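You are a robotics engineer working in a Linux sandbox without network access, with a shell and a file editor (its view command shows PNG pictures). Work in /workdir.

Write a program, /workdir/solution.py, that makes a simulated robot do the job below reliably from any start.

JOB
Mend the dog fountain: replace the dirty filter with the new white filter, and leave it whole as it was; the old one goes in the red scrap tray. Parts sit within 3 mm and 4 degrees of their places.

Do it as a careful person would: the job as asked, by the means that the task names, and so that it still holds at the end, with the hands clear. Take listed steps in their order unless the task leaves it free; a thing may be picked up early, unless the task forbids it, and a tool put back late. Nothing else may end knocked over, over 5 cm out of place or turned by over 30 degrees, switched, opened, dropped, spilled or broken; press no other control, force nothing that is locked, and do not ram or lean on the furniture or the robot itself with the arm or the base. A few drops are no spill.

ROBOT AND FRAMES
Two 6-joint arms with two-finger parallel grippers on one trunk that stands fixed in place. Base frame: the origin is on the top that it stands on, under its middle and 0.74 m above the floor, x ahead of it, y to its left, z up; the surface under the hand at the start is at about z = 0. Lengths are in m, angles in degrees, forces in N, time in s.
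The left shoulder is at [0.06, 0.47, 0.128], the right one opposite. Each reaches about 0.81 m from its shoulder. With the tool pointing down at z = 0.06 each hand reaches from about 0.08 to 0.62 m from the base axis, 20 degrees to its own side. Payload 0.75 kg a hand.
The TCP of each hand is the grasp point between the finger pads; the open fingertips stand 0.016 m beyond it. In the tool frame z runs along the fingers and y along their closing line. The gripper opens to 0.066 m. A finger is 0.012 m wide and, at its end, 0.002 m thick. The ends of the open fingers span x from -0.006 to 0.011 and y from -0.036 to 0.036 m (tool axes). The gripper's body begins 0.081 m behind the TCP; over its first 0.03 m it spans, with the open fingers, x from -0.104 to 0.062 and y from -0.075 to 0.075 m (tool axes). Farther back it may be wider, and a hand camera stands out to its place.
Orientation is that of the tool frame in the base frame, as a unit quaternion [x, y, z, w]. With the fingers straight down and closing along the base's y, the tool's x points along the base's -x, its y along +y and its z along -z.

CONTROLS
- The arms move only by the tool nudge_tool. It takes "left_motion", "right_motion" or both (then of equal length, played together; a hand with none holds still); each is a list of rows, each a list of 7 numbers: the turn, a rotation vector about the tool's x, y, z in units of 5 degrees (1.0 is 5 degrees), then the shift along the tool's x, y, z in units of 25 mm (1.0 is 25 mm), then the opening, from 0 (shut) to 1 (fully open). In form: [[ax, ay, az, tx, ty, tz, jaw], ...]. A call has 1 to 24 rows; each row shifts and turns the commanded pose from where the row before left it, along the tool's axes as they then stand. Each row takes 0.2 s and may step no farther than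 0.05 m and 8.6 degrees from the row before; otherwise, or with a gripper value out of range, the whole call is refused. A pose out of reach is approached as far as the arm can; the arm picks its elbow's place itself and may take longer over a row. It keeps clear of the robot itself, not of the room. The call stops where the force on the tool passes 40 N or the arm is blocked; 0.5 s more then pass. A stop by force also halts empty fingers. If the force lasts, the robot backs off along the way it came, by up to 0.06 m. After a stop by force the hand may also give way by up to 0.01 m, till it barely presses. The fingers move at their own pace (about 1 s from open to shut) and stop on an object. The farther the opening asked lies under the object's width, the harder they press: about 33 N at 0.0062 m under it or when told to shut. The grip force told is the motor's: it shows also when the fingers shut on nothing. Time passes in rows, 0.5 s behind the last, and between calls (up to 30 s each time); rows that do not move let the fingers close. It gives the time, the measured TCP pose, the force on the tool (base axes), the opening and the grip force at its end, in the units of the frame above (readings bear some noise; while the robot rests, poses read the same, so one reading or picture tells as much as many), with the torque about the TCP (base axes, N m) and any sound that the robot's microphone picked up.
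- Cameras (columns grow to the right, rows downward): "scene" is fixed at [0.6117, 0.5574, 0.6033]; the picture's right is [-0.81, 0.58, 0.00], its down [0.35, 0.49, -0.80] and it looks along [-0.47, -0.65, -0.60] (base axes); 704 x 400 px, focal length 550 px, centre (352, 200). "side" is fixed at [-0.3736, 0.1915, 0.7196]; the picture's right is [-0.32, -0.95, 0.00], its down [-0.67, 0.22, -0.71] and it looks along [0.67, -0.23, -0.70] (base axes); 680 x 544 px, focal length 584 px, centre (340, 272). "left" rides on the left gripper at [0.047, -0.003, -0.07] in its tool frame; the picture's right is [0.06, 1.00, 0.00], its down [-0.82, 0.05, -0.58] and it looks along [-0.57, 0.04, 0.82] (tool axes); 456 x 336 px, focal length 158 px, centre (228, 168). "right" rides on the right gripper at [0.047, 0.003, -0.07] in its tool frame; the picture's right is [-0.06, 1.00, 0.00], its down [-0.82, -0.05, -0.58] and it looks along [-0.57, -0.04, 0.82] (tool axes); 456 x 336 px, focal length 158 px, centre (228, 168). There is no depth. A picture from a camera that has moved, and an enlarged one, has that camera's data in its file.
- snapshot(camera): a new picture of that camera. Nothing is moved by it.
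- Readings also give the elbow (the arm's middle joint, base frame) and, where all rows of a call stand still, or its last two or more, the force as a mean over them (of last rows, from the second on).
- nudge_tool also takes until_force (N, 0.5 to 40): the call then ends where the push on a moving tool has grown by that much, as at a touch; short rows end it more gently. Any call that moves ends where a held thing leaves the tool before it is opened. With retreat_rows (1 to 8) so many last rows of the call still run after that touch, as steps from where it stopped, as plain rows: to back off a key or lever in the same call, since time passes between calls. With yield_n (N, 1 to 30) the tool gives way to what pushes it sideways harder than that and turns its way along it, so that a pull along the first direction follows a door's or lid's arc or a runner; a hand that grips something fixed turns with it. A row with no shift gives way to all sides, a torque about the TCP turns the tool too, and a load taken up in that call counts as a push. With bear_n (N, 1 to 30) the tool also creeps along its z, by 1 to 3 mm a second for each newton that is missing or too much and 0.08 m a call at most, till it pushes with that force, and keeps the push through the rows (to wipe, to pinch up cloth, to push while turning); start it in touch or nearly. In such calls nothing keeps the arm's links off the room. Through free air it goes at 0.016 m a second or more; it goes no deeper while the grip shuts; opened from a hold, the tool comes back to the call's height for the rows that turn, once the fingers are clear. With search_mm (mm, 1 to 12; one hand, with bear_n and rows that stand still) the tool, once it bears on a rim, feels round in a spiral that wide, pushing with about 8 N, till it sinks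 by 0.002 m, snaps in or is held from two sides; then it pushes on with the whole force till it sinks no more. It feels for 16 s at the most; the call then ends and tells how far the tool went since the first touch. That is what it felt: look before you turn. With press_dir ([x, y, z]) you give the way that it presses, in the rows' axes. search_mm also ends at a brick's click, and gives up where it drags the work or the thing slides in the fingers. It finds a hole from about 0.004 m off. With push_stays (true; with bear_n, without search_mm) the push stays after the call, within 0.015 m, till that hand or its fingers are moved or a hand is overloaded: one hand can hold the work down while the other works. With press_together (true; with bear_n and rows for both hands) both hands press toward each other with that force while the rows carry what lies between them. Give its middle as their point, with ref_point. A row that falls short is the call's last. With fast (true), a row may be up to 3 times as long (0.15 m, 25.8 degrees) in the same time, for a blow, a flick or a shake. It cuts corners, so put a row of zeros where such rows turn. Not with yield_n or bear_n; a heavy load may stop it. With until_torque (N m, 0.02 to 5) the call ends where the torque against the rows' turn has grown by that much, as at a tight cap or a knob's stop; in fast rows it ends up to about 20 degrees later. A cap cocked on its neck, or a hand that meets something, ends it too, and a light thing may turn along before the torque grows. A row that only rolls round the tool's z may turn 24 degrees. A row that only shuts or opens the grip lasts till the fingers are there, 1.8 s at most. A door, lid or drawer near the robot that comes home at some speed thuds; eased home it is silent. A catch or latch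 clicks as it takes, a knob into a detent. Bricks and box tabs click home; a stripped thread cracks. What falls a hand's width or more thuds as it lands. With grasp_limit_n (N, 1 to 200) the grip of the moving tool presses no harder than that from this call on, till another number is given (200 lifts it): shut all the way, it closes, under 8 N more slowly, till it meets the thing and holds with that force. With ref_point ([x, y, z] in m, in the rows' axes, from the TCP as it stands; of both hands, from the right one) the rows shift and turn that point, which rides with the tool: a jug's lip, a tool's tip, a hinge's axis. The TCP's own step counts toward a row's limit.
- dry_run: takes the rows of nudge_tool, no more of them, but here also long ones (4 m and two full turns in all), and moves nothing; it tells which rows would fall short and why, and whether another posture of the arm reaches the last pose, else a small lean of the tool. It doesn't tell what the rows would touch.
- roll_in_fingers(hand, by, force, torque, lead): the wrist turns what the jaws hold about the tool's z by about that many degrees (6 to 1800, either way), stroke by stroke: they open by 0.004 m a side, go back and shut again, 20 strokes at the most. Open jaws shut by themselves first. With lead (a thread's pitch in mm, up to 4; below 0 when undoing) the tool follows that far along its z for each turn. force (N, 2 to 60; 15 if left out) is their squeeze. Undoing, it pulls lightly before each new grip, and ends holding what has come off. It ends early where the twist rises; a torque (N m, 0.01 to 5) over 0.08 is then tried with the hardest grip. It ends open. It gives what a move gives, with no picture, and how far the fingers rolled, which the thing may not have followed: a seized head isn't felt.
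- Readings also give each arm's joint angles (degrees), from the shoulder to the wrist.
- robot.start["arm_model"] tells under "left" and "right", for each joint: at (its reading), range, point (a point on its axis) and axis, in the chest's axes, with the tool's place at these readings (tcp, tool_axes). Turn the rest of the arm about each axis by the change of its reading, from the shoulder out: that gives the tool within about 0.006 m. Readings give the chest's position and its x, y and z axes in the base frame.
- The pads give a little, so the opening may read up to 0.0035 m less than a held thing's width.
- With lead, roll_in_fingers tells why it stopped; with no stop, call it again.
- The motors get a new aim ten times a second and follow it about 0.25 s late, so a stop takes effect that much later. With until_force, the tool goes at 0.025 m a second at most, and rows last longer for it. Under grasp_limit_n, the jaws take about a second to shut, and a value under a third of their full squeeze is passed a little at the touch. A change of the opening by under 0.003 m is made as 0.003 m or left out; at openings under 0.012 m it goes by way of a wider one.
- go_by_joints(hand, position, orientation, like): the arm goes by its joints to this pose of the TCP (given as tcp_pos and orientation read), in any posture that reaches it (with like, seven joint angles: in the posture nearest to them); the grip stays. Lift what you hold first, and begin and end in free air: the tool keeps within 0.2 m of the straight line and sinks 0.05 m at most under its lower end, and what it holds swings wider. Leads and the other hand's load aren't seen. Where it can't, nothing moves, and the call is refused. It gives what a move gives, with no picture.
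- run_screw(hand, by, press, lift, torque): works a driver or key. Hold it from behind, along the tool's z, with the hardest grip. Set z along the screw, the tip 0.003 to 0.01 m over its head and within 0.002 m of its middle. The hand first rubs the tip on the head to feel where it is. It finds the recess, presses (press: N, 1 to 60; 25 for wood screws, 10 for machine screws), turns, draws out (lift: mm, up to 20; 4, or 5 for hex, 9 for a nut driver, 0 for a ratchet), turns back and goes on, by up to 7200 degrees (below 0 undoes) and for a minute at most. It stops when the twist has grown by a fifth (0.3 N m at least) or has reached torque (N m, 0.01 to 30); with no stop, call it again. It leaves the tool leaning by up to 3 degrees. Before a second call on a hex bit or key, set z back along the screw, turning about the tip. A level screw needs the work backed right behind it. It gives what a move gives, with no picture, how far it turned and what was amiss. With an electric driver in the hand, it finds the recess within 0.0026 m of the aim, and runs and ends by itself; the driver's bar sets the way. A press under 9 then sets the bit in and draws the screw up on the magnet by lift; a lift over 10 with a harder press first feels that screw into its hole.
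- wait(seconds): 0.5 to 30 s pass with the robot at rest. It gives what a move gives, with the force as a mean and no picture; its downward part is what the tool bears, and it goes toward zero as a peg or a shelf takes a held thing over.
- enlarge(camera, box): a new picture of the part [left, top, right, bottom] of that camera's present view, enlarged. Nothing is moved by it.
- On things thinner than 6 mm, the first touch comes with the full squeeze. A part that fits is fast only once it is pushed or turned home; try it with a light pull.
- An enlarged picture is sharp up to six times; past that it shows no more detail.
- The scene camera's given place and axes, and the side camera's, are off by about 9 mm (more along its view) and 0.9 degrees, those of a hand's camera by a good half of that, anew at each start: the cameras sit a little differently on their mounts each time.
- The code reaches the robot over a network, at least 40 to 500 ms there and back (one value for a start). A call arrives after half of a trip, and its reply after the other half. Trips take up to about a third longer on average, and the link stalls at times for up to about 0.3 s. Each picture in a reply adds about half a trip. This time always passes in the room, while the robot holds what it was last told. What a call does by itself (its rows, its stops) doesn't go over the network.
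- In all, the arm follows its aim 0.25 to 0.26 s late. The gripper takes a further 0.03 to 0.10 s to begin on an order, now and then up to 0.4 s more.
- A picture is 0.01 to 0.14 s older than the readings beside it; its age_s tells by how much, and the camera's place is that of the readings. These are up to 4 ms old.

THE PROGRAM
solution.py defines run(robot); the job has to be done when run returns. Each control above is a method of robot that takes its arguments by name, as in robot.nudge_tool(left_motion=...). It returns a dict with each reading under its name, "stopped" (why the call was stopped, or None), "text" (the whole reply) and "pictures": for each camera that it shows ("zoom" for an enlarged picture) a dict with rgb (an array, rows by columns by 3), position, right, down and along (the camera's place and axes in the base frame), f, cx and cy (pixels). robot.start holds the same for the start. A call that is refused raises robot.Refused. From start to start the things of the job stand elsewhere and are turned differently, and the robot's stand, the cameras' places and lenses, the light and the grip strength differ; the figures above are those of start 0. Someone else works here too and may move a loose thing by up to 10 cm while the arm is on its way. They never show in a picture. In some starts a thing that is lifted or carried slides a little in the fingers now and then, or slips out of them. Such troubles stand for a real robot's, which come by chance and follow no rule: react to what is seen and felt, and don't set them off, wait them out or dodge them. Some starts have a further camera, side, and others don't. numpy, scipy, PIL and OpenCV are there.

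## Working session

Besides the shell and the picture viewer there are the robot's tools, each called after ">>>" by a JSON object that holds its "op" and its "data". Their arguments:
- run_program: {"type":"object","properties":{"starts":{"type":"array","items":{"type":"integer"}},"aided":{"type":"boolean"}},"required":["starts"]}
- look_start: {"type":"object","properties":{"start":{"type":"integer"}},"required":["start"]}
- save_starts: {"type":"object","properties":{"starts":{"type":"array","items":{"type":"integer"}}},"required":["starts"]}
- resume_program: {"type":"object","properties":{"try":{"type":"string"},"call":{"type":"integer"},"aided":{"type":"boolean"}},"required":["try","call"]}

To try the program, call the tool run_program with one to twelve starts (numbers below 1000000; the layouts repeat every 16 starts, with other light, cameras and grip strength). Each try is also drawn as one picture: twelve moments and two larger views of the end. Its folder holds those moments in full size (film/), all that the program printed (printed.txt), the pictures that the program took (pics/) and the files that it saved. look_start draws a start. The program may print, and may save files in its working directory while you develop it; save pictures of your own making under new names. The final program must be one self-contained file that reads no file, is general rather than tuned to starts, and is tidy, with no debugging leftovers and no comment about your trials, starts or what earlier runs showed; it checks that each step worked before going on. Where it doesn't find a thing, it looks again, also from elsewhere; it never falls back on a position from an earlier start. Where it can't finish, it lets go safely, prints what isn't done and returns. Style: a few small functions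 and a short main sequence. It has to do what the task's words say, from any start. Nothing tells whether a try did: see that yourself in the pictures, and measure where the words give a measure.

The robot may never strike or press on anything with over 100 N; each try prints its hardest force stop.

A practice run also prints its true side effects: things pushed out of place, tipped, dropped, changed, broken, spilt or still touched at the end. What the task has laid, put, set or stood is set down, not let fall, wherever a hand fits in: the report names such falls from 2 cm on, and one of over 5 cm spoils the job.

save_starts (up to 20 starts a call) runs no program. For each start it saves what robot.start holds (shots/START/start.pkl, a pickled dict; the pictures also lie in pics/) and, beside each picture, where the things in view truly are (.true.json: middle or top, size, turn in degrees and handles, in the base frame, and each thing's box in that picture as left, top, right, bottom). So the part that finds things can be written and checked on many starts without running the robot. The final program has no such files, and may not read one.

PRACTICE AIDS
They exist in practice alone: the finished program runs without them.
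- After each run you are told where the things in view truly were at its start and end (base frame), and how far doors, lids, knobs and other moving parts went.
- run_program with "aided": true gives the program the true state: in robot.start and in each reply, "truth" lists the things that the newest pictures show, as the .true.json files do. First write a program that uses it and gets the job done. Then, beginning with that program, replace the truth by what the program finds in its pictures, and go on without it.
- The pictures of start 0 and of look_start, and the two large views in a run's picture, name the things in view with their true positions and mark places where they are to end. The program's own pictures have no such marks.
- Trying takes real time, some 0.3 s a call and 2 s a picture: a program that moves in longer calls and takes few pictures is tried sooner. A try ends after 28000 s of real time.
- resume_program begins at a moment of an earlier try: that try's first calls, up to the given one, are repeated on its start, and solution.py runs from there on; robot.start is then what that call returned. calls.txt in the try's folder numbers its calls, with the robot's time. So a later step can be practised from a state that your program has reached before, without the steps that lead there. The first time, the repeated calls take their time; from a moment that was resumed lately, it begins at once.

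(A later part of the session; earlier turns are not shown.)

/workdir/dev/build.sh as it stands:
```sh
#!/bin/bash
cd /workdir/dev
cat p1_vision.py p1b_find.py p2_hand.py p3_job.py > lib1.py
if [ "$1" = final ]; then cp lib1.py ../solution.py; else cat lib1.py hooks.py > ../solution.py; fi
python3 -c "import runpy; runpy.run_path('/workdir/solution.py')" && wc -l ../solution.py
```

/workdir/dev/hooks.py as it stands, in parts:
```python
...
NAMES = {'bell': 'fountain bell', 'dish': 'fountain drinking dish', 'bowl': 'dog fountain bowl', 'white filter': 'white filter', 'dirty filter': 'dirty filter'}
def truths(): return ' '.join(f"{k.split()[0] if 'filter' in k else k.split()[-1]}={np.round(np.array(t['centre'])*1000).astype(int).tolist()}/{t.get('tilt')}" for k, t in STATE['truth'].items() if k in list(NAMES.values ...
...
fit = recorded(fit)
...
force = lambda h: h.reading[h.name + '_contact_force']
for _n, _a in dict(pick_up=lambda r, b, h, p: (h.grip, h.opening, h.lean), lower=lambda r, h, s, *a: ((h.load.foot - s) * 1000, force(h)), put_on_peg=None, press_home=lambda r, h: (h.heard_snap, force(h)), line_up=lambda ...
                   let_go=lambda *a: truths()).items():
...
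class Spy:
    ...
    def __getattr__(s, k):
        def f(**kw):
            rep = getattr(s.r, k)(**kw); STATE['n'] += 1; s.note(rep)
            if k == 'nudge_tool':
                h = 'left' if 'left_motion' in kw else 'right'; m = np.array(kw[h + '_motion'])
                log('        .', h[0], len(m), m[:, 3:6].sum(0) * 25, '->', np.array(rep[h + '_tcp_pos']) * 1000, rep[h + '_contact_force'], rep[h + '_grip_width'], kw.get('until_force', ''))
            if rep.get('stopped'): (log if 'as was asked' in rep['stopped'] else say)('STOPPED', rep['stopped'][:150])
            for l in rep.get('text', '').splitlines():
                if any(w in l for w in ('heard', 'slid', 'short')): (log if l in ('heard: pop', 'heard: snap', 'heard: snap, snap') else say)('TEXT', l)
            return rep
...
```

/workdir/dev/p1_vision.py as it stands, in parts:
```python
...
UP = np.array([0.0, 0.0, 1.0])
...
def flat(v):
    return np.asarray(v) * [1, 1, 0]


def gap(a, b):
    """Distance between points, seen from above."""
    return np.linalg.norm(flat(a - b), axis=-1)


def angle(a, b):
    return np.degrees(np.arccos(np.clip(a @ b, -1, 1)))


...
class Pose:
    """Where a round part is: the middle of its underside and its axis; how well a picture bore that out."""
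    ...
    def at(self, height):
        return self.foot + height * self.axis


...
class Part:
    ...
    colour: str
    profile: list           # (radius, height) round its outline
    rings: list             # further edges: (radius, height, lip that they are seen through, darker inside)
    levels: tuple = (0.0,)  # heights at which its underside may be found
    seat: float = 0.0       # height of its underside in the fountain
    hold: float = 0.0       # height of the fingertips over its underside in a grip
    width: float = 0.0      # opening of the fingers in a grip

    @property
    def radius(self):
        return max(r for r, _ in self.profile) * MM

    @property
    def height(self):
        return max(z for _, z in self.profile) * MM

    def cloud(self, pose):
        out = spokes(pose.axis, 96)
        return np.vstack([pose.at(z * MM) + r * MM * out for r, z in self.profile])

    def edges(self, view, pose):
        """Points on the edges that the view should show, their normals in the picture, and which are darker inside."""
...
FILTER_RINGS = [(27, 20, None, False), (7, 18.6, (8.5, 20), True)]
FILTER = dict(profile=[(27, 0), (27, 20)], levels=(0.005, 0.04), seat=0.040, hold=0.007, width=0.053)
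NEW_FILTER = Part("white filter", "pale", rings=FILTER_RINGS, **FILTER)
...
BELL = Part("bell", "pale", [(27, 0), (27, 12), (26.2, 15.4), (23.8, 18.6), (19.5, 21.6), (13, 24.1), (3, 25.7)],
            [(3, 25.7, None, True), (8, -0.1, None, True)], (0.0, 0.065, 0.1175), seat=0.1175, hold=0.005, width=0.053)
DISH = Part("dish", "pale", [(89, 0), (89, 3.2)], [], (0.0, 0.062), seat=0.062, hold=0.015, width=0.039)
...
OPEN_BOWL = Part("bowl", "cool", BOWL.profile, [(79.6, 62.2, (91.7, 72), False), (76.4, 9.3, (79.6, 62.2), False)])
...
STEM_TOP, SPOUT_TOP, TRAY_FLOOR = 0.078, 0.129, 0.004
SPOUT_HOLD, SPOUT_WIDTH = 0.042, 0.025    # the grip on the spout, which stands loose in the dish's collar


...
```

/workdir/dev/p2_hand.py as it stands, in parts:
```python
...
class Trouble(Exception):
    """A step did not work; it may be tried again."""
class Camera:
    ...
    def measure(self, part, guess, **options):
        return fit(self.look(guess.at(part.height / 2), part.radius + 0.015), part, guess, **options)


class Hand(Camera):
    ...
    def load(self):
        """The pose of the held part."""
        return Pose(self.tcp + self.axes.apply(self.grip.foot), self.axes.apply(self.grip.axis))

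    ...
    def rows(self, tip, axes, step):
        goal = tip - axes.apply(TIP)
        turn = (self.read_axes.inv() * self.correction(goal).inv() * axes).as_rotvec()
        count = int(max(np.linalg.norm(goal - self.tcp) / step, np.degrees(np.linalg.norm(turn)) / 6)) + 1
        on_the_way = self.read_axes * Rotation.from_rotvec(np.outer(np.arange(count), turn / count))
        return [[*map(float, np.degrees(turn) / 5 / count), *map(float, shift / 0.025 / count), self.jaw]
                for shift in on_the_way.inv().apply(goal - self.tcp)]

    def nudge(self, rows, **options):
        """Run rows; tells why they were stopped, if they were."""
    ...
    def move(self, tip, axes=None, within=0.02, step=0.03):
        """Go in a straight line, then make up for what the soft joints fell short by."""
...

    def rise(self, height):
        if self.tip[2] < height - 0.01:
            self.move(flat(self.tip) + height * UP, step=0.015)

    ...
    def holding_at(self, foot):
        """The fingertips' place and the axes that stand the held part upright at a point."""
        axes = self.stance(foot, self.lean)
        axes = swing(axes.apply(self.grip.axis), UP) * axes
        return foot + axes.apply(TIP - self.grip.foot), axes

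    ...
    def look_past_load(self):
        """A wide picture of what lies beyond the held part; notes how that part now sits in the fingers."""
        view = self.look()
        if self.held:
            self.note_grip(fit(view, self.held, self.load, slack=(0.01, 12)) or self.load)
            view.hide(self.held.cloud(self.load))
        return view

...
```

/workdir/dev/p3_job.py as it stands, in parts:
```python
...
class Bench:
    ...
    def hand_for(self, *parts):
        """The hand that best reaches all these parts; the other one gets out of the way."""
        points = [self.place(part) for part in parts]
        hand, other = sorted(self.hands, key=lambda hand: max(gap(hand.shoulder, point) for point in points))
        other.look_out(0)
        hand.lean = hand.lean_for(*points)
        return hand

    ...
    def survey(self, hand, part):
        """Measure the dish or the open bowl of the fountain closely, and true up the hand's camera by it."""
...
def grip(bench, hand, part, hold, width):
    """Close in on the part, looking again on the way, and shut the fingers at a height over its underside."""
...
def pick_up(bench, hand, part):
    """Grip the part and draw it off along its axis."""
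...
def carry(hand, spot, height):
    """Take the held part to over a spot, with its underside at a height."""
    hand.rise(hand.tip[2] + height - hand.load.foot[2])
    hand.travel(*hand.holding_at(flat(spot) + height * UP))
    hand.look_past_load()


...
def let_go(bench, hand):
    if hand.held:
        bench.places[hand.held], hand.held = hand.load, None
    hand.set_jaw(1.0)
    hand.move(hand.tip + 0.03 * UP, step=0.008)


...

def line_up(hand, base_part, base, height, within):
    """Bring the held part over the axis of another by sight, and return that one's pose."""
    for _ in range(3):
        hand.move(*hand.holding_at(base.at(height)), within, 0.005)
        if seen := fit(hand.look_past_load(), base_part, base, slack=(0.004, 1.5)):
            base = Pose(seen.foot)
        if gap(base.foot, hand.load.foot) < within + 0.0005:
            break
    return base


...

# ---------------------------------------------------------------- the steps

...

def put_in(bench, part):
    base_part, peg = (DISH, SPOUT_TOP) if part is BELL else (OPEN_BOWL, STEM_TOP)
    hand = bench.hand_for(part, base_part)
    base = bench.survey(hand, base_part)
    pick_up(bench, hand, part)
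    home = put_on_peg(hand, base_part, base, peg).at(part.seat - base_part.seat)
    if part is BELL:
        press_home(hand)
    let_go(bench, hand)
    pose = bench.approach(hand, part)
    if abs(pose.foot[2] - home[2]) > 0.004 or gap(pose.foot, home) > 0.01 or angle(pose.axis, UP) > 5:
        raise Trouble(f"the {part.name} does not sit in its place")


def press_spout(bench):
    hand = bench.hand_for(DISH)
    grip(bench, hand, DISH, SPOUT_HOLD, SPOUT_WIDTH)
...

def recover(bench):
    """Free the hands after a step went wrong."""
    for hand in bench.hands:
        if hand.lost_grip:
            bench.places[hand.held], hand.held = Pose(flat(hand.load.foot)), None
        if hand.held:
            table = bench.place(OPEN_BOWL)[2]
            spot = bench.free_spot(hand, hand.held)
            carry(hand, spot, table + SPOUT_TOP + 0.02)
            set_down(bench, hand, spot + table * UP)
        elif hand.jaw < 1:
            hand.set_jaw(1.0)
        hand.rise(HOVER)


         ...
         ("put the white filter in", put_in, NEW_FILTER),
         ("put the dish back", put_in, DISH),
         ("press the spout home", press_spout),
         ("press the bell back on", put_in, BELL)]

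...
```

```bash
cd /workdir; awk '/> pick_up.*dish/{c++} c>=1' runs/018_start13/log.txt | cut -c1-190 | sed -n '12,50p'; echo; awk '/> lower.*13$/{c++} c>=1' runs/018_start0/log.txt | cut -c1-190 | head -36 | grep -v 'as much'; echo; grep -B14 -A3 'left the tool' runs/018_start10/log.txt | cut -c1-170
```

```text
[50 55s]       fit#12 dish [209.    7.6  59.2] ax[-0.2 -0.2] s0.89 moved [-1.2 -0.3  0.3] -true [ 3.   2.5 -2.8] tilt 0
[51 56s]         . l 3 [  0.4  -0.1 -12. ] -> [212.9   5.1  91.1] [-1.3, 4.4, -7.6] 0.0384 
[52 58s]         . l 6 [  0.3  -0.7 -28.9] -> [211.8   5.7 109.2] [0.3, -1.4, -5.2] 0.0384 
[52 58s] TEXT heard: pop
[52 58s] < pick_up ([ 4.7 -2.4 30.8] ax[-0.4 -0.1] s0.00, 0.0384, 0)
[52 58s] > carry left [411. 136.   0.] 0.09464789314414815
[53 59s]         . l 2 [  1.   -0.2 -16.1] -> [211.3   6.3 125.2] [0.0, -1.3, -4.5] 0.0384 
[54 61s]         . l 9 [  5.6 239.1  -1.8] -> [354.1  92.6 134.9] [0.2, 1.2, 1.2] 0.0125 
[54 61s] STOPPED stopped in row 7 (left hand): the held thing left the tool; the commanded pose is now the measured one
[54 61s] TROUBLE the dish slipped out of the fingers
[54 61s] bowl=[207, 5, 39]/0 white=[147, 232, 18]/0 dish=[336, 89, 53]/29 spout=[343, 93, 91]/6 bell=[327, 274, 13]/0 tray=[19, 202, 13]/0
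[55 62s]         . l 1 [0. 0. 0.] -> [354.1  92.6 135. ] [0.7, -0.8, 0.8] 0.0657 
[56 64s]         . l 6 [  2.1  -2.3 -81. ] -> [353.2  93.1 213.8] [-4.3, 2.9, -1.9] 0.0657 
[56 64s] > free_spot  left dish
[56 64s] < free_spot [411. 136.   0.]
[56 64s] > pick_up  left dish
[57 64s]       fit#13 dish [333.6  86.5  39.2] ax[22.3 16.5] s0.92 moved [-15.5  -7.7  39.2] -true [ 2.6  0.2 -2.5] tilt 29
[58 66s]         . l 6 [-0.5 48.4 74.6] -> [378.5 111.2 136.9] [-0.5, -0.4, 0.9] 0.0657 
[59 67s]         . l 1 [2.7 2.9 7.2] -> [374.9 111.2 129.8] [0.7, -0.9, 2.5] 0.0657 
[60 67s]       fit#14 dish [332.6  84.4  43. ] ax[21.8 18. ] s1.00 moved [-0.9 -2.1  3.9] -true [ 1.6 -1.6  1.3] tilt 29
[61 69s]         . l 5 [-1.  -0.1 65. ] -> [351.7  94.8  72.7] [0.3, -0.5, 1.8] 0.0657 
[62 70s]         . l 1 [-0.1 -4.2  1.4] -> [348.3  92.4  72.4] [0.3, -0.5, 0.7] 0.0657 
[63 70s]       fit#15 dish [332.8  84.8  42.9] ax[21.6 18.1] s0.87 moved [ 0.2  0.5 -0.1] -true [ 1.7 -1.1  1.3] tilt 29
[64 71s]         . l 1 [ 0.  -0.4  2.9] -> [345.3  90.5  69.3] [0.8, -0.8, 1.7] 0.0657 
[65 72s]         . l 1 [0. 0. 0.] -> [345.3  90.7  69. ] [3.2, -0.1, 4.3] 0.0388 
[66 72s]       fit#16 dish [329.8  82.6  43.6] ax[22.7 17.9] s0.73 moved [-3.  -2.3  0.7] -true [ 0.9 -1.4  0.9] tilt 30
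[67 74s]         . l 3 [  0.4  -0.1 -12. ] -> [343.6  95.4  69.5] [0.7, 0.7, -3.9] 0.0388 
[68 76s]         . l 6 [ -3.3  -1.4 -28.9] -> [356.7 100.8  90.1] [0.9, -0.4, -4.7] 0.0388 
[68 76s] < pick_up ([ 3.4 -2.6 30.5] ax[-0.5  0.7] s0.00, 0.0388, 0)
[68 76s] > carry left [411. 136.   0.] 0.09464789314414815
[69 77s]         . l 2 [  0.4 -15.1 -25.7] -> [356.  101.9 120.1] [0.0, 0.4, -4.6] 0.0388 
[70 78s]         . l 6 [-11.8  61.  -25.3] -> [418.  138.6 128. ] [-1.5, 1.1, -4.6] 0.0388 
[71 78s]       fit#17 dish [414.  138.9  97.5] ax[0.1 0.4] s0.88 moved [-0.   0.1  0.1] -true [ 2.1  0.  -2.5] tilt 0
[71 78s] < carry ([ 3.4 -2.6 30.5] ax[-0.4  0.6] s0.00, 0.0388)
[72 80s]         . l 3 [-2.  -4.3 70.8] -> [418.9 129.9  71.7] [1.1, 0.2, -0.3] 0.0388 
[73 81s]         . l 1 [ 6.7  1.2 14.5] -> [414.7 134.6  56.7] [0.4, -0.3, 0.3] 0.0388 
[73 81s] > lower left [411.  136.   -3.4] 6
[74 84s]         . l 17 [-1.2  0.5 49.5] -> [414.5 134.4  28.1] [-0.8, 1.2, 0.2] 0.0388 6
[74 84s] STOPPED stopped in row 14 (left hand): the force on the tool changed by as much as was asked; the commanded pose now lies on the row's line, as far along as t

[120 171s] > lower left [198.  -97.2  41.6] 13
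[121 174s]         . l 22 [14.3  2.3 63.1] -> [ 198.5 -100.2  105.5] [-1.7, 9.9, -1.5] 0.0528 13
[122 176s]         . l 21 [15.6  2.5 58. ] -> [197.9 -98.1  98.3] [-2.0, 6.2, -1.8] 0.0528 13
[123 180s]         . l 18 [11.5  2.3 51.6] -> [197.9 -98.3  84. ] [-2.2, 9.1, -4.1] 0.0528 13
[123 180s] < lower (array([-0. , -0.6, 18.6]), [-2.2, 9.1, -4.1])
[124 184s]         . l 3 [0 0 0] -> [198. -99.  68.] [-0.4, 2.3, 0.6] 0.0528 
[124 184s] STOPPED stopped in row 3 (left hand): it sank and bears again, or is held from two sides; the commanded pose is now the measured one
[124 184s] > lower left [198.  -97.2  41.6] 13
[125 186s]         . l 8 [ 5.9  1.1 21.8] -> [197.8 -98.6  66.3] [-1.4, 5.7, -0.5] 0.0528 13
[125 186s] < lower (array([ 0. , -1.2,  0.9]), [-1.4, 5.7, -0.5])
[125 186s] > let_go  left
[126 188s]         . l 1 [0. 0. 0.] -> [197.7 -97.4  66.3] [-1.7, 8.7, -2.0] 0.0658 
[127 189s]         . l 4 [ -6.2  -1.2 -29.3] -> [197.3 -97.4  90.5] [-2.4, 6.0, -2.4] 0.0658 
[127 189s] < let_go bowl=[197, -101, 39]/0 white=[197, -101, 50]/0 dish=[335, -297, 13]/0 spout=[335, -298, 34]/0 bell=[43, -232, 13]/0 tray=[11, 194, 13]/0 dirty=[5, 187, 14]/0
[128 192s]         . l 9 [ -24.3   -4.6 -123.5] -> [198.1 -96.4 204.1] [-1.8, 3.7, -0.8] 0.0658 
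[128 192s] TEXT left hand out of reach, approached as far as the arm can: row 8 (row 8: the arm is stretched; short by 0.007 m and 0.0 degrees)
[129 193s]         . l 2 [ 48.   -1.1 -23.4] -> [185.1 -48.9 209.1] [2.0, -9.8, 3.1] 0.0658 
[130 193s]       fit#34 white filter [197.7 -97.8  46.4] ax[-0.1  0.3] s0.96 moved [-0.3  0.6  3.9] -true [0.7 3.3 6.4] tilt 0
[130 193s] TROUBLE the white filter does not sit in its place
[130 193s] bowl=[197, -101, 39]/0 white=[197, -101, 50]/0 dish=[335, -297, 13]/0 spout=[335, -298, 34]/0 bell=[43, -232, 13]/0 tray=[11, 194, 13]/0 dirty=[5, 187, 14]/0
[131 198s]         . l 19 [ 184.4  431.6 -205.6] -> [297.  477.4 338. ] [-3.0, -0.6, -3.7] 0.0658 
[131 198s] > survey  right bowl
[132 202s]         . r 14 [-100.2  359.2  110.3] -> [201.2 -95.8 214.1] [-1.8, -5.6, -2.5] 0.0658 
[133 202s]       fit#35 bowl [ 201.5 -104.2   -0.2] ax[-0.2  0.1] s0.96 moved [ 4.2 -8.2 -2. ] -true [ 4.3 -3.1 -0.2] tilt 0
[135 202s]       fit#36 bowl [ 201.5 -104.3   -0.6] ax[-0.2  0.1] s0.98 moved [ 0.  -0.2 -0.4] -true [ 4.4 -3.3 -0.6] tilt 0
[135 202s] < survey ([ 200.8 -104.1   -0.6] ax[0. 0.] s0.98, array([4.3, 2.1, 3.1]), array([ 2.7, -1.4, -0. ]))
[135 202s] > pick_up  right white filter
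[136 202s]       fit#37 white filter [ 200.6 -104.6   42.1] ax[ 0.2 -0.3] s0.94 moved [ 2.9 -6.8 -4.3] -true [ 3.7 -3.7  2.1] tilt 0
[137 207s]         . r 8 [  1.3   3.9 116. ] -> [199.8 -94.8 103.2] [-0.5, 2.0, 1.8] 0.0658 
[138 208s]         . r 1 [ 5.1 -4.3  5.3] -> [ 202.6 -101.    96.5] [1.0, 0.8, 1.7] 0.0658 
[139 208s]       fit#38 white filter [ 200.  -103.4   40.1] ax[-0.4 -2.7] s0.80 moved [-0.6  1.2 -2. ] -true [ 2.9 -2.9  0.1] tilt 0
[140 210s]         . r 2 [ 0.2  2.3 29.2] -> [ 203.2 -102.2   68.7] [0.1, 1.2, 2.5] 0.0658 

[143 224s]       fit#38 dish [ 409.5 -169.     0.8] ax[ 0.1 -0.1] s0.91 moved [-0.2  1.3  0.5] -true [-0.5 -0.   0.8] tilt 0
[144 227s]         . r 5 [-1.6  2.5 63.7] -> [ 414.5 -167.5   40.2] [0.8, 0.5, 1.4] 0.0657 
[145 228s]         . r 1 [0.8 2.1 4.4] -> [ 413.9 -168.4   33.8] [0.0, -1.1, 1.7] 0.0657 
[146 229s]         . r 1 [-0.2  2.3 -2. ] -> [ 412.4 -167.    33.1] [1.2, 1.1, 0.9] 0.0657 
[147 229s]       fit#39 dish [ 409.5 -169.2    0.5] ax[0.1 0.1] s1.00 moved [-0.  -0.2 -0.2] -true [-0.5 -0.2  0.5] tilt 0
[148 231s]         . r 1 [-0.5  0.2  1.6] -> [ 412.8 -166.2   32.3] [0.6, 1.0, 2.4] 0.0657 
[149 233s]         . r 1 [0. 0. 0.] -> [ 411.8 -166.1   31.7] [-0.6, -0.3, 2.9] 0.0387 
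[150 233s]       fit#40 dish [ 408.1 -169.2    0.1] ax[0.1 0.1] s0.88 moved [-1.4 -0.  -0.4] -true [-0.9 -0.2  0.1] tilt 0
[151 235s]         . r 3 [  0.   -0.1 -12. ] -> [ 407.7 -169.1   31.8] [1.4, 1.0, -3.9] 0.0384 
[152 237s]         . r 7 [ -4.5  -0.7 -30. ] -> [ 411.5 -166.5   59.6] [1.1, 2.0, -4.0] 0.0384 
[152 237s] < pick_up ([ 4.8 -0.  31.6] ax[-0.1  0.2] s0.00, 0.0384, 0)
[152 237s] > put_on_peg right bowl [184.3 -81.    1.2] ax[0. 0.] s0.95 0.078
[152 237s] > carry right [184.3 -81.    1.2] 0.09723105307351565
[153 240s]         . r 5 [  1.2  -0.9 -69.1] -> [ 410.  -167.3  129.5] [2.7, 2.7, 1.1] 0.0 
[153 240s] STOPPED stopped in row 5 (right hand): the held thing left the tool; the commanded pose is now the measured one
[153 240s] TROUBLE the dish slipped out of the fingers
[153 240s] bowl=[184, -79, 39]/0 white=[183, -78, 50]/0 dish=[408, -171, 13]/0 spout=[408, -170, 34]/0 bell=[215, -278, 13]/0 tray=[14, 206, 13]/0 dirty=[19, 201, 14]/0
[154 242s]         . r 1 [0. 0. 0.] -> [ 409.3 -168.2  129.6] [-3.0, -2.0, -0.6] 0.0654 
```

```bash
cd /workdir/dev; python3 - <<'EOF'
import re
p=open('p1_vision.py').read()
p=p.replace("seat=0.040, hold=0.007","seat=0.040, hold=0.005").replace("seat=0.1175, hold=0.005","seat=0.1175, hold=0.003")
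p=p.replace('''SPOUT_HOLD, SPOUT_WIDTH = 0.042, 0.025    # the grip on the spout, which stands loose in the dish's collar
''','''PRESS_GRIPS = {DISH: (0.042, 0.025), BELL: (-0.002, 0.053)}     # hold and width; the dish is pressed home by its spout
''')
open('p1_vision.py','w').write(p)

p=open('p2_hand.py').read()
p=p.replace('''    @property
    def lost_grip(self):''','''    @property
    def push(self):
        return self.reading[f"{self.name}_contact_force"][2]

    @property
    def lost_grip(self):''')
p=p.replace('''    def rise(self, height):''','''    def shift(self, by, step=0.005, **options):
        """Go a short way without turning, since the joints' friction makes a small turn into a drift."""
        self.nudge(self.rows(self.tip + by, self.axes, step), **options)

    def rise(self, height):''')
open('p2_hand.py','w').write(p)

p=open('p3_job.py').read()
a=p.index('def line_up'); b=p.index('# ---------------------------------------------------------------- the steps')
p=p[:a]+'''def glide(hand, foot, step, limit=np.inf):
    """Ease the held part down the upright to a point, steering after each short step, or till the push passes a limit."""
    for _ in range(20):
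        if hand.load.foot[2] < foot[2] + step / 2 or hand.push > limit:
            return
        hand.shift(0.8 * flat(foot - hand.load.foot) - step * UP)


def put_on_peg(hand, base_part, base, peg):
    """Line the held part up over a peg by sight and lower it to its seat; lift it and begin again if it catches."""
    over, seat = peg - base_part.seat, hand.held.seat - base_part.seat
    carry(hand, base.foot, base.at(over)[2] + 0.025)
    for _ in range(6):
        hand.move(*hand.holding_at(base.at(over + 0.028)), step=0.005)
        for clearance, step in ((0.014, 0.005), (0.003, 0.0025)):
            base = Pose((fit(hand.look_past_load(), base_part, base, slack=(0.004, 1.5)) or base).foot)
            glide(hand, base.at(over + clearance), step)
        if gap(base.foot, hand.load.foot) < 0.0012:
            limit = hand.push + 6
            glide(hand, base.at(over - 0.008), 0.0025, limit)
            glide(hand, base.at(seat - 0.005), 0.004, limit)
            if hand.load.foot[2] < base.at(seat)[2] + 0.005:
                return base.at(seat)
        hand.shift((base.at(over + 0.02) - hand.load.foot)[2] * UP)
        hand.look_past_load()
    raise Trouble(f"the {hand.held.name} does not go on")


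def press_home(bench, hand, part):
    """Take a new, deep grip and push straight down till it snaps in."""
    grip(bench, hand, part, *PRESS_GRIPS[part])
    for force in (21, 30):
        if not hand.heard_snap:
            hand.shift(-0.047 * UP, 0.002, until_force=force)
    let_go(bench, hand)
    if not hand.heard_snap:
        raise Trouble(f"the {part.name} has not snapped in")


'''+p[b:]
a=p.index('def put_in'); b=p.index('def recover')
p=p[:a]+'''def put_in(bench, part):
    base_part, peg = (DISH, SPOUT_TOP) if part is BELL else (OPEN_BOWL, STEM_TOP)
    hand = bench.hand_for(part, base_part)
    base = bench.survey(hand, base_part)
    pick_up(bench, hand, part)
    hand.heard_snap = False
    home = put_on_peg(hand, base_part, base, peg)
    let_go(bench, hand)
    pose = hand.measure(part, Pose(home))
    if not pose or abs(pose.foot[2] - home[2]) > 0.005 or gap(pose.foot, home) > 0.006 or angle(pose.axis, UP) > 6:
        raise Trouble(f"the {part.name} does not sit in its place")
    if part in PRESS_GRIPS and not hand.heard_snap:
        press_home(bench, hand, part)


'''+p[b:]
p=p.replace('''         ("put the dish back", put_in, DISH),
         ("press the spout home", press_spout),
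''','''         ("put the dish back and press its spout home", put_in, DISH),
''')
open('p3_job.py','w').write(p)
p=open('hooks.py').read()
p=p.replace("press_home=lambda r, h: (h.heard_snap, force(h)), line_up=lambda r, h, *a: (r.foot - h.load.foot) * 1000,","press_home=None, glide=lambda r, h, f, *a: ((h.load.foot - f) * 1000, force(h), truths().split(NAMES[h.held.name].split()[0 if 'filter' in h.held.name else -1] + '=')[-1][:22]),")
p=p.replace("""rep[h + '_grip_width'], kw.get('until_force', ''))""","""rep[h + '_grip_width'], kw.get('until_force', ''), list(rep.get('pictures', {})))""")
open('hooks.py','w').write(p)
EOF
./build.sh
```

```text
932 ../solution.py
```

>>> {"op": "run_program", "data": {"starts": [0,7,9,14], "aided": true}}

```text
start 0: the program ran to its end; ended at 352 s after 259 calls; force stops 0; side effects: none; picture: runs/021_start0/film.png
truly, at the start (base frame, m): dog fountain bowl middle [0.198, -0.1, 0.039], turned 129.0 degrees; white filter middle [0.139, 0.256, 0.016], turned -132.0 degrees; fountain drinking dish middle [0.198, -0.1, 0.075], turned 129.0 degrees; fountain spout middle [0.198, -0.1, 0.095], turned 129.0 degrees; fountain bell middle [0.198, -0.1, 0.13], turned 129.0 degrees; scrap tray top [0.011, 0.194, 0.004], turned 91.0 degrees; filter board middle [0.146, 0.192, 0.004], turned 93.0 degrees; red scrap tray middle [0.011, 0.194, 0.013], turned 91.0 degrees
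truly, at the end (base frame, m): dog fountain bowl middle [0.197, -0.101, 0.039], turned 129.0 degrees; white filter middle [0.198, -0.101, 0.05], turned -137.0 degrees; fountain drinking dish middle [0.197, -0.102, 0.075], turned 133.0 degrees; fountain spout middle [0.197, -0.101, 0.095], turned 132.0 degrees; fountain bell middle [0.197, -0.101, 0.13], turned 131.0 degrees; dirty filter middle [0.006, 0.189, 0.014], turned 103.0 degrees; scrap tray top [0.011, 0.194, 0.004], turned 91.0 degrees; orange t-shirt middle [0.38, -0.561, 0.011], its own corners (two of the hem, then the upper outer ends) [[0.26, -0.585, 0.013], [0.262, -0.52, 0.009], [0.348, -0.491, 0.009], [0.347, -0.634, 0.011]], the middle of its top edge [0.255, -0.564, 0.008], 27% lying open
[144 199s] TEXT left hand out of reach, approached as far as the arm can: row 9 (row 9: the arm is stretched; short by 0.013 m and 0.0 degrees)
sounds: ['pop', 'pop', 'snap', 'snap']

start 7: the program ran to its end; ended at 400 s after 311 calls; force stops 0; side effects: none; picture: runs/021_start7/film.png
truly, at the start (base frame, m): dog fountain bowl middle [0.172, -0.044, 0.039], turned 96.0 degrees; white filter middle [0.179, 0.227, 0.017], turned 50.0 degrees; fountain drinking dish middle [0.172, -0.044, 0.075], turned 96.0 degrees; fountain spout middle [0.172, -0.044, 0.095], turned 96.0 degrees; fountain bell middle [0.172, -0.044, 0.13], turned 96.0 degrees; scrap tray top [0.014, 0.18, 0.004], turned 92.0 degrees; filter board middle [0.153, 0.164, 0.004], turned 94.0 degrees; red scrap tray middle [0.014, 0.18, 0.013], turned 92.0 degrees
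truly, at the end (base frame, m): dog fountain bowl middle [0.171, -0.045, 0.039], turned 96.0 degrees; white filter middle [0.172, -0.043, 0.05], turned 34.0 degrees; fountain drinking dish middle [0.171, -0.044, 0.075], turned 97.0 degrees; fountain spout middle [0.171, -0.045, 0.095], turned 98.0 degrees; fountain bell middle [0.171, -0.045, 0.13], turned 92.0 degrees; dirty filter middle [0.021, 0.172, 0.014], turned 78.0 degrees; scrap tray top [0.014, 0.18, 0.004], turned 92.0 degrees; orange t-shirt middle [0.38, -0.561, 0.011], its own corners (two of the hem, then the upper outer ends) [[0.26, -0.585, 0.013], [0.262, -0.52, 0.009], [0.348, -0.491, 0.009], [0.347, -0.634, 0.011]], the middle of its top edge [0.255, -0.564, 0.008], 27% lying open
[141 188s] TROUBLE the white filter does not sit in its place
[141 188s] bowl=[171, -45, 39]/0 white=[172, -46, 50]/0 dish=[395, -131, 13]/0 spout=[395, -130, 34]/0 bell=[249, -233, 13]/0 tray=[14, 180, 13]/0 dirty=[21, 172, 14]/0
Trouble: the white filter does not sit in its place.
sounds: ['pop', 'pop', 'snap', 'snap']

start 9: the program ran to its end; ended at 321 s after 273 calls; force stops 0; side effects: none; picture: runs/021_start9/film.png
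truly, at the start (base frame, m): dog fountain bowl middle [0.213, -0.129, 0.039], turned 61.0 degrees; white filter middle [0.19, 0.147, 0.018], turned -82.0 degrees; fountain drinking dish middle [0.213, -0.129, 0.075], turned 61.0 degrees; fountain spout middle [0.213, -0.129, 0.095], turned 61.0 degrees; fountain bell middle [0.213, -0.129, 0.13], turned 61.0 degrees; scrap tray top [0.014, 0.206, 0.004], turned 84.0 degrees; filter board middle [0.153, 0.171, 0.004], turned 88.0 degrees; orange t-shirt middle [0.38, -0.561, 0.011], its own corners (two of the hem, then the upper outer ends) [[0.26, -0.585, 0.013], [0.262, -0.52, 0.009], [0.348, -0.491, 0.009], [0.347, -0.634, 0.011]], the middle of its top edge [0.255, -0.564, 0.008], 27% lying open; red scrap tray middle [0.014, 0.206, 0.013], turned 84.0 degrees
truly, at the end (base frame, m): dog fountain bowl middle [0.213, -0.129, 0.039], turned 61.0 degrees; white filter middle [0.213, -0.128, 0.05], turned -93.0 degrees; fountain drinking dish middle [0.212, -0.129, 0.075], turned 69.0 degrees; fountain spout middle [0.213, -0.129, 0.095], turned 69.0 degrees; fountain bell middle [0.213, -0.129, 0.13], turned 56.0 degrees; dirty filter middle [0.01, 0.187, 0.014], turned 32.0 degrees; scrap tray top [0.02, 0.203, 0.004], turned 84.0 degrees; orange t-shirt middle [0.38, -0.561, 0.011], its own corners (two of the hem, then the upper outer ends) [[0.26, -0.585, 0.013], [0.262, -0.52, 0.009], [0.348, -0.491, 0.009], [0.347, -0.634, 0.011]], the middle of its top edge [0.255, -0.564, 0.008], 27% lying open
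sounds: ['pop', 'pop', 'snap', 'snap']

start 14: the program ran to its end; ended at 466 s after 399 calls; force stops 0; side effects: none; picture: runs/021_start14/film.png
truly, at the start (base frame, m): dog fountain bowl middle [0.195, 0.017, 0.039], turned 96.0 degrees; white filter middle [0.194, 0.252, 0.017], turned 119.0 degrees; fountain drinking dish middle [0.195, 0.017, 0.075], turned 96.0 degrees; fountain spout middle [0.195, 0.017, 0.095], turned 96.0 degrees; fountain bell middle [0.195, 0.017, 0.13], turned 96.0 degrees; scrap tray top [0.006, 0.148, 0.004], turned 93.0 degrees; orange t-shirt middle [0.38, -0.561, 0.011], its own corners (two of the hem, then the upper outer ends) [[0.26, -0.585, 0.013], [0.262, -0.52, 0.009], [0.348, -0.491, 0.009], [0.347, -0.634, 0.011]], the middle of its top edge [0.255, -0.564, 0.008], 27% lying open; filter board middle [0.155, 0.19, 0.004], turned 90.0 degrees
truly, at the end (base frame, m): dog fountain bowl middle [0.195, 0.017, 0.039], turned 96.0 degrees; fountain drinking dish middle [0.196, 0.017, 0.075], turned 101.0 degrees; fountain spout middle [0.195, 0.017, 0.096], turned 101.0 degrees; fountain bell middle [0.403, 0.284, 0.013], turned 141.0 degrees; dirty filter middle [0.006, 0.149, 0.014], turned 69.0 degrees; scrap tray top [0.006, 0.147, 0.004], turned 93.0 degrees; orange t-shirt middle [0.38, -0.561, 0.011], its own corners (two of the hem, then the upper outer ends) [[0.26, -0.585, 0.013], [0.262, -0.52, 0.009], [0.348, -0.491, 0.009], [0.347, -0.634, 0.011]], the middle of its top edge [0.255, -0.564, 0.008], 27% lying open
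[104 137s] TROUBLE the white filter is no longer where it was
[104 137s] bowl=[195, 17, 39]/0 white=[281, 299, 10]/0 dish=[408, 125, 13]/0 spout=[409, 125, 34]/0 bell=[403, 284, 13]/0 tray=[6, 147, 13]/0 dirty=[6, 149, 14]/0
Trouble: the white filter is no longer where it was.
[219 276s] TROUBLE the dish has not snapped in
[219 276s] bowl=[195, 17, 39]/0 white=[195, 16, 50]/0 dish=[196, 17, 75]/0 spout=[195, 17, 96]/0 bell=[403, 284, 13]/0 tray=[6, 147, 13]/0 dirty=[6, 149, 14]/0
Trouble: the dish has not snapped in.
[228 284s] TROUBLE the bowl can't be seen clearly
[228 284s] bowl=[195, 17, 39]/0 white=[195, 16, 50]/0 dish=[196, 17, 75]/0 spout=[195, 17, 96]/0 bell=[403, 284, 13]/0 tray=[6, 147, 13]/0 dirty=[6, 149, 14]/0
Trouble: the bowl can't be seen clearly.
[272 331s] TROUBLE the bowl is nowhere to be seen
[272 331s] bowl=[195, 17, 39]/0 white=[195, 16, 50]/0 dish=[196, 17, 75]/0 spout=[195, 17, 96]/0 bell=[403, 284, 13]/0 tray=[6, 147, 13]/0 dirty=[6, 149, 14]/0
Trouble: the bowl is nowhere to be seen.
[315 374s] TEXT right hand out of reach, approached as far as the arm can: row 15 (row 15: the arm is stretched; short by 0.005 m and 0.0 degrees)
[316 375s] TEXT right hand out of reach, approached as far as the arm can: row 1 (row 1: the arm is stretched; short by 0.029 m and 2.0 degrees)
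[317 376s] TEXT right hand out of reach, approached as far as the arm can: row 1 (row 1: the arm is stretched; short by 0.029 m and 2.0 degrees)
[318 378s] TEXT right hand out of reach, approached as far as the arm can: row 1 (row 1: the arm is stretched; short by 0.027 m and 2.0 degrees)
[318 378s] TROUBLE the right hand does not get to its place
[318 378s] bowl=[195, 17, 39]/0 white=[195, 16, 50]/0 dish=[196, 17, 75]/0 spout=[195, 17, 96]/0 bell=[403, 284, 13]/0 tray=[6, 147, 13]/0 dirty=[6, 149, 14]/0
Trouble: the right hand does not get to its place.
[358 420s] TROUBLE the bowl is nowhere to be seen
[358 420s] bowl=[195, 17, 39]/0 white=[195, 16, 50]/0 dish=[196, 17, 75]/0 spout=[195, 17, 96]/0 bell=[403, 284, 13]/0 tray=[6, 147, 13]/0 dirty=[6, 149, 14]/0
Trouble: the bowl is nowhere to be seen.
[397 461s] TROUBLE the bowl is nowhere to be seen
[397 461s] bowl=[195, 17, 39]/0 white=[195, 16, 50]/0 dish=[196, 17, 75]/0 spout=[195, 17, 96]/0 bell=[403, 284, 13]/0 tray=[6, 147, 13]/0 dirty=[6, 149, 14]/0
Trouble: the bowl is nowhere to be seen.
Not done: put the dish back and press its spout home; press the bell back on
sounds: ['pop', 'pop']
```

```bash
cd /workdir; grep -A48 '> put_on_peg left' runs/021_start7/log.txt | head -64 | cut -c1-170 | grep -v 'as much' | grep -v '> glide'; grep -B6 -A1 'TROUBLE' runs/021_start7/log.txt | cut -c1-170; echo; grep -A32 '> press_home' runs/021_start14/log.txt | cut -c1-170 | head -34
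```

```text
[110 154s] > put_on_peg left bowl [177.5 -42.7  -5. ] ax[0. 0.] s0.92 0.078
[110 154s] > carry left [177.5 -42.7  -5. ] 0.09801992689453667
[111 156s]         . l 5 [-21.   -4.  -63.9] -> [181.4 242.7 118.4] [0.7, 1.2, -3.5] 0.0517  []
[112 159s]         . l 10 [-261.5 -102.    54.8] -> [184.4 -44.3 123.3] [-0.9, 7.1, -2.4] 0.0517  []
[113 159s]       fit#29 white filter [184.2 -42.  102.2] ax[-0.2 -0.4] s0.98 moved [-0.1  0.3  0.1] -true [ 7.2  3.9 -4.8] tilt 0
[113 159s] < carry ([ 4.7  0.3 20.7] ax[-6.9 -0.2] s0.00, 0.0517)
[114 161s]         . l 2 [ 1.1 -6.7  0.5] -> [177.9 -47.3 123.6] [1.4, -2.8, 1.9] 0.0517  []
[115 161s]       fit#30 white filter [177.8 -45.1 102.4] ax[-0.2  0. ] s0.95 moved [ 0.  -0.1 -0.1] -true [ 7.7  2.9 -4.6] tilt 0
[115 161s]       fit#31 bowl [179.8 -42.5  -5.3] ax[-0.2  0. ] s0.97 moved [ 2.2  0.2 -0.3] -true [ 8.6  2.5 -5.3] tilt 0
[116 163s]         . l 2 [2.2 1.6 5. ] -> [177.6 -46.6 118.8] [0.9, -4.3, 0.4] 0.0517  []
[117 164s]         . l 2 [1.5 1.7 5.1] -> [177.2 -44.7 111.1] [0.9, -5.9, 1.4] 0.0517  []
[118 165s]         . l 2 [-0.1  1.7  5.2] -> [177.4 -45.5 108.2] [0.3, -4.5, 1.6] 0.0517  []
[118 165s] < glide (array([-2.5, -0.9,  0.3]), [0.3, -4.5, 1.6], '[170, -46, 101]/0 dish')
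[119 165s]       fit#32 white filter [177.3 -43.3  87.2] ax[-0.3  0. ] s0.95 moved [-0.   0.1  0.2] -true [ 7.2  2.7 -3.8] tilt 0
[119 165s]       fit#33 bowl [179.5 -42.7  -5.1] ax[-0.1 -0.3] s0.97 moved [-0.3 -0.2  0.1] -true [ 8.4  2.1 -5.1] tilt 0
[120 167s]         . l 1 [0.3 1.6 2.6] -> [179.  -45.7 107.6] [0.2, -2.6, 1.3] 0.0517  []
[121 168s]         . l 1 [0.8 0.4 2.5] -> [179.3 -44.3 104. ] [0.2, -4.8, 1.9] 0.0517  []
[122 169s]         . l 1 [-0.3 -0.1  2.5] -> [179.6 -44.8 103.9] [-0.3, -0.7, 0.8] 0.0517  []
[123 170s]         . l 1 [ 0.2 -0.2  2.5] -> [179.9 -46.1 102.5] [-0.2, -1.5, 1.3] 0.0517  []
[124 171s]         . l 1 [ 1.3 -0.2  2.4] -> [180.  -44.8  98.8] [0.6, -2.1, 1.0] 0.0517  []
[125 172s]         . l 1 [ 0.3 -0.5  2.5] -> [180.1 -45.   97.3] [-0.2, -1.9, 2.3] 0.0517  []
[125 172s] < glide (array([ 0.5, -0.2,  0.4]), [-0.2, -1.9, 2.3], '[172, -46, 91]/0 dish=')
[126 173s]         . l 1 [ 0.5 -0.5  2.4] -> [180.1 -44.4  94.6] [0.2, -1.4, 2.0] 0.0517  []
[127 174s]         . l 1 [ 0.  -0.6  2.5] -> [180.1 -44.2  92.3] [-0.1, -2.1, 2.1] 0.0517  []
[128 175s]         . l 1 [-0.1 -0.7  2.5] -> [180.  -44.1  91.1] [0.4, -1.4, 2.1] 0.0517  []
[129 176s]         . l 1 [-0.2 -0.6  2.5] -> [179.8 -44.3  89.1] [-0.2, -0.2, 2.1] 0.0517  []
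[130 177s]         . l 1 [-0.1 -0.4  2.5] -> [179.8 -44.7  85.8] [-1.1, -0.8, 2.7] 0.0517  []
[130 177s] < glide (array([ 0.2,  0.1, -0.1]), [-1.1, -0.8, 2.7], '[172, -46, 79]/0 dish=')
[131 178s]         . l 1 [ 0.4 -0.5  4. ] -> [179.7 -44.8  82.1] [-0.7, 0.4, 1.9] 0.0517  []
[132 179s]         . l 1 [ 0.4 -0.4  4. ] -> [179.7 -44.9  78. ] [-0.8, -0.1, 2.6] 0.0517  []
[133 180s]         . l 1 [ 0.5 -0.4  4. ] -> [179.4 -44.7  73.6] [-1.1, -0.3, 2.8] 0.0517  []
[134 181s]         . l 1 [ 0.3 -0.1  4. ] -> [179.4 -44.8  70.3] [0.4, 0.6, 2.4] 0.0517  []
[135 182s]         . l 1 [ 0.3 -0.1  4. ] -> [179.5 -44.7  66.2] [0.3, 0.5, 2.2] 0.0517  []
[136 183s]         . l 1 [ 0.3 -0.3  4. ] -> [179.5 -44.7  62.2] [-0.7, 1.3, 2.2] 0.0517  []
[137 184s]         . l 1 [ 0.2 -0.2  4. ] -> [179.4 -44.9  58.4] [-0.4, 1.0, 4.0] 0.0517  []
[138 185s]         . l 1 [ 0.4 -0.1  4. ] -> [179.4 -44.8  56.9] [-0.9, 1.5, 9.2] 0.0517  []
[138 185s] < glide (array([-0.3,  0. ,  6. ]), [-0.9, 1.5, 9.2], '[172, -46, 50]/0 dish=')
[138 185s] > let_go  left
[139 186s]         . l 1 [0. 0. 0.] -> [179.6 -46.4  54.4] [0.9, -0.3, 1.3] 0.0661  []
[140 188s]         . l 4 [ -2.9   2.4 -29.8] -> [178.7 -40.7  66.7] [-1.2, -0.3, -2.3] 0.0661  []
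[140 188s] < let_go bowl=[171, -45, 39]/0 white=[172, -46, 50]/0 dish=[395, -131, 13]/0 spout=[395, -130, 34]/0 bell=[249, -233, 13]/0 tray=[14, 180, 13]/0 dirty=[21, 172
[141 188s]       fit#34 white filter [179.5 -42.7  34.9] ax[0. 0.] s0.00 moved [0. 0. 0.] -true [ 7.5  3.3 -5.1] tilt 0
[141 188s] TROUBLE the white filter does not sit in its place
[141 188s] bowl=[171, -45, 39]/0 white=[172, -46, 50]/0 dish=[395, -131, 13]/0 spout=[395, -130, 34]/0 bell=[249, -233, 13]/0 tray=[14, 180, 13]/0 dirty=[21, 172, 14]/0
[142 191s]         . l 10 [  -8.7   12.  -148.9] -> [178.4 -38.9 229.7] [-2.6, 9.2, -4.1] 0.0661  []
[138 185s] < glide (array([-0.3,  0. ,  6. ]), [-0.9, 1.5, 9.2], '[172, -46, 50]/0 dish=')
[138 185s] > let_go  left
[139 186s]         . l 1 [0. 0. 0.] -> [179.6 -46.4  54.4] [0.9, -0.3, 1.3] 0.0661  []
[140 188s]         . l 4 [ -2.9   2.4 -29.8] -> [178.7 -40.7  66.7] [-1.2, -0.3, -2.3] 0.0661  []
[140 188s] < let_go bowl=[171, -45, 39]/0 white=[172, -46, 50]/0 dish=[395, -131, 13]/0 spout=[395, -130, 34]/0 bell=[249, -233, 13]/0 tray=[14, 180, 13]/0 dirty=[21, 172
[141 188s]       fit#34 white filter [179.5 -42.7  34.9] ax[0. 0.] s0.00 moved [0. 0. 0.] -true [ 7.5  3.3 -5.1] tilt 0
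[141 188s] TROUBLE the white filter does not sit in its place
[141 188s] bowl=[171, -45, 39]/0 white=[172, -46, 50]/0 dish=[395, -131, 13]/0 spout=[395, -130, 34]/0 bell=[249, -233, 13]/0 tray=[14, 180, 13]/0 dirty=[21, 172, 14]/0

[201 248s] > press_home  left dish
[202 250s]         . l 8 [   1.8   -0.2 -114.3] -> [189.4  13.9 219.6] [-1.4, 2.6, -2.8] 0.0657  []
[203 252s]         . l 1 [-7.7  0.9  3.6] -> [190.9   7.4 222.3] [-1.5, 5.2, -2.8] 0.0657  []
[204 252s]       fit#53 dish [190.1  11.1  60.1] ax[ 0.2 -0.1] s1.00 moved [-1.2  0.5  0.3] -true [-4.9 -6.  -1.9] tilt 0
[205 254s]         . l 4 [ 1.   0.7 59.2] -> [192.7   3.2 167.1] [0.0, -3.4, 1.7] 0.0657  []
[206 254s]         . l 1 [ 4.2 -0.   3.9] -> [191.6   6.3 162.1] [1.3, -3.2, 1.6] 0.0657  []
[207 254s]       fit#54 dish [190.8  10.7  60. ] ax[0.1 0.1] s0.86 moved [ 0.7 -0.4 -0.1] -true [-4.2 -6.3 -2. ] tilt 0
[208 256s]         . l 3 [ 1.3  0.7 40.1] -> [191.7   7.4 127.9] [-0.1, 0.1, 1.9] 0.0657  []
[209 257s]         . l 1 [-0.4  0.2  5.9] -> [191.5   7.4 120.8] [-0.4, -1.1, 2.3] 0.0657  []
[210 257s]       fit#55 dish [191.1  11.2  59.8] ax[0.2 0. ] s1.00 moved [ 0.3  0.5 -0.2] -true [-3.8 -5.8 -2.2] tilt 0
[211 259s]         . l 1 [-0.2  0.9  3. ] -> [191.4   9.1 114.1] [-1.2, 4.9, -1.6] 0.0657  []
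[212 260s]         . l 1 [-2.   0.5 -3.7] -> [191.6   8.4 114.3] [-1.2, 4.8, -0.8] 0.0657  []
[213 261s]         . l 1 [-1.3  0.5 -3.5] -> [191.5   6.1 115.3] [-1.2, -0.5, -1.0] 0.0657  []
[214 262s]         . l 1 [ 0.9  1.2 -2.5] -> [193.1   6.2 114.5] [2.2, -7.3, -0.3] 0.0657  []
[215 264s]         . l 1 [0. 0. 0.] -> [193.3   7.5 114.8] [1.6, -4.5, 1.4] 0.0248  []
[216 268s]         . l 24 [ 0.8  0.2 47. ] -> [193.2   5.4 115.9] [-1.8, 4.1, 0.0] 0.0246 21 []
[216 268s] STOPPED stopped in row 16 (left hand): the force on the tool changed by as much as was asked; the commanded pose now lies on the row's line, as far along as t
[217 273s]         . l 24 [ 2.4  0.3 46.9] -> [193.3   1.2 104.4] [-0.3, -1.8, 4.7] 0.0246 30 []
[217 273s] STOPPED stopped in row 24 (left hand): the force on the tool changed by as much as was asked; the commanded pose now lies on the row's line, as far along as t
[217 273s] > let_go  left
[218 275s]         . l 1 [0. 0. 0.] -> [192.4   1.  104.6] [0.8, -1.5, 1.3] 0.0658  []
[219 276s]         . l 4 [ -2.7  -0.3 -29.9] -> [191.9   2.7 123.9] [-0.5, 0.0, -2.6] 0.0658  []
[219 276s] < let_go bowl=[195, 17, 39]/0 white=[195, 16, 50]/0 dish=[196, 17, 75]/0 spout=[195, 17, 96]/0 bell=[403, 284, 13]/0 tray=[6, 147, 13]/0 dirty=[6, 149, 14]/0
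[219 276s] TROUBLE the dish has not snapped in
[219 276s] bowl=[195, 17, 39]/0 white=[195, 16, 50]/0 dish=[196, 17, 75]/0 spout=[195, 17, 96]/0 bell=[403, 284, 13]/0 tray=[6, 147, 13]/0 dirty=[6, 149, 14]/0
[220 278s]         . l 7 [ -5.9  -0.8 -92.1] -> [191.2   3.7 219.8] [-1.4, 2.1, -2.9] 0.0658  []
[220 278s] > survey  left bowl
[221 278s]       fit#56 bowl [190.5  11.2  -2.6] ax[0. 0.] s0.00 moved [0. 0. 0.] -true [-4.5 -5.8 -2.6] tilt 0
[221 278s] > sight  left bowl
[223 278s]       fit#57 bowl [198.  10.   0.] ax[0. 0.] s0.00 moved [0. 0. 0.] -true [ 3. -7.  0.] tilt 0
[224 278s]       fit#58 bowl [ 103.3 -380.1   24.2] ax[-10.1 -17. ] s0.77 moved [ 7.3  5.9 24.2] -true [ -98.5 -408.7   21.8] tilt 0
[224 278s] < sight [ 103.3 -380.1   24.2] ax[-10.1 -17. ] s0.77
[225 284s]         . l 8 [-157.1 -130.2   71.1] -> [  99.3 -190.3  223.8] [0.2, 6.4, -0.7] 0.0658  []
```

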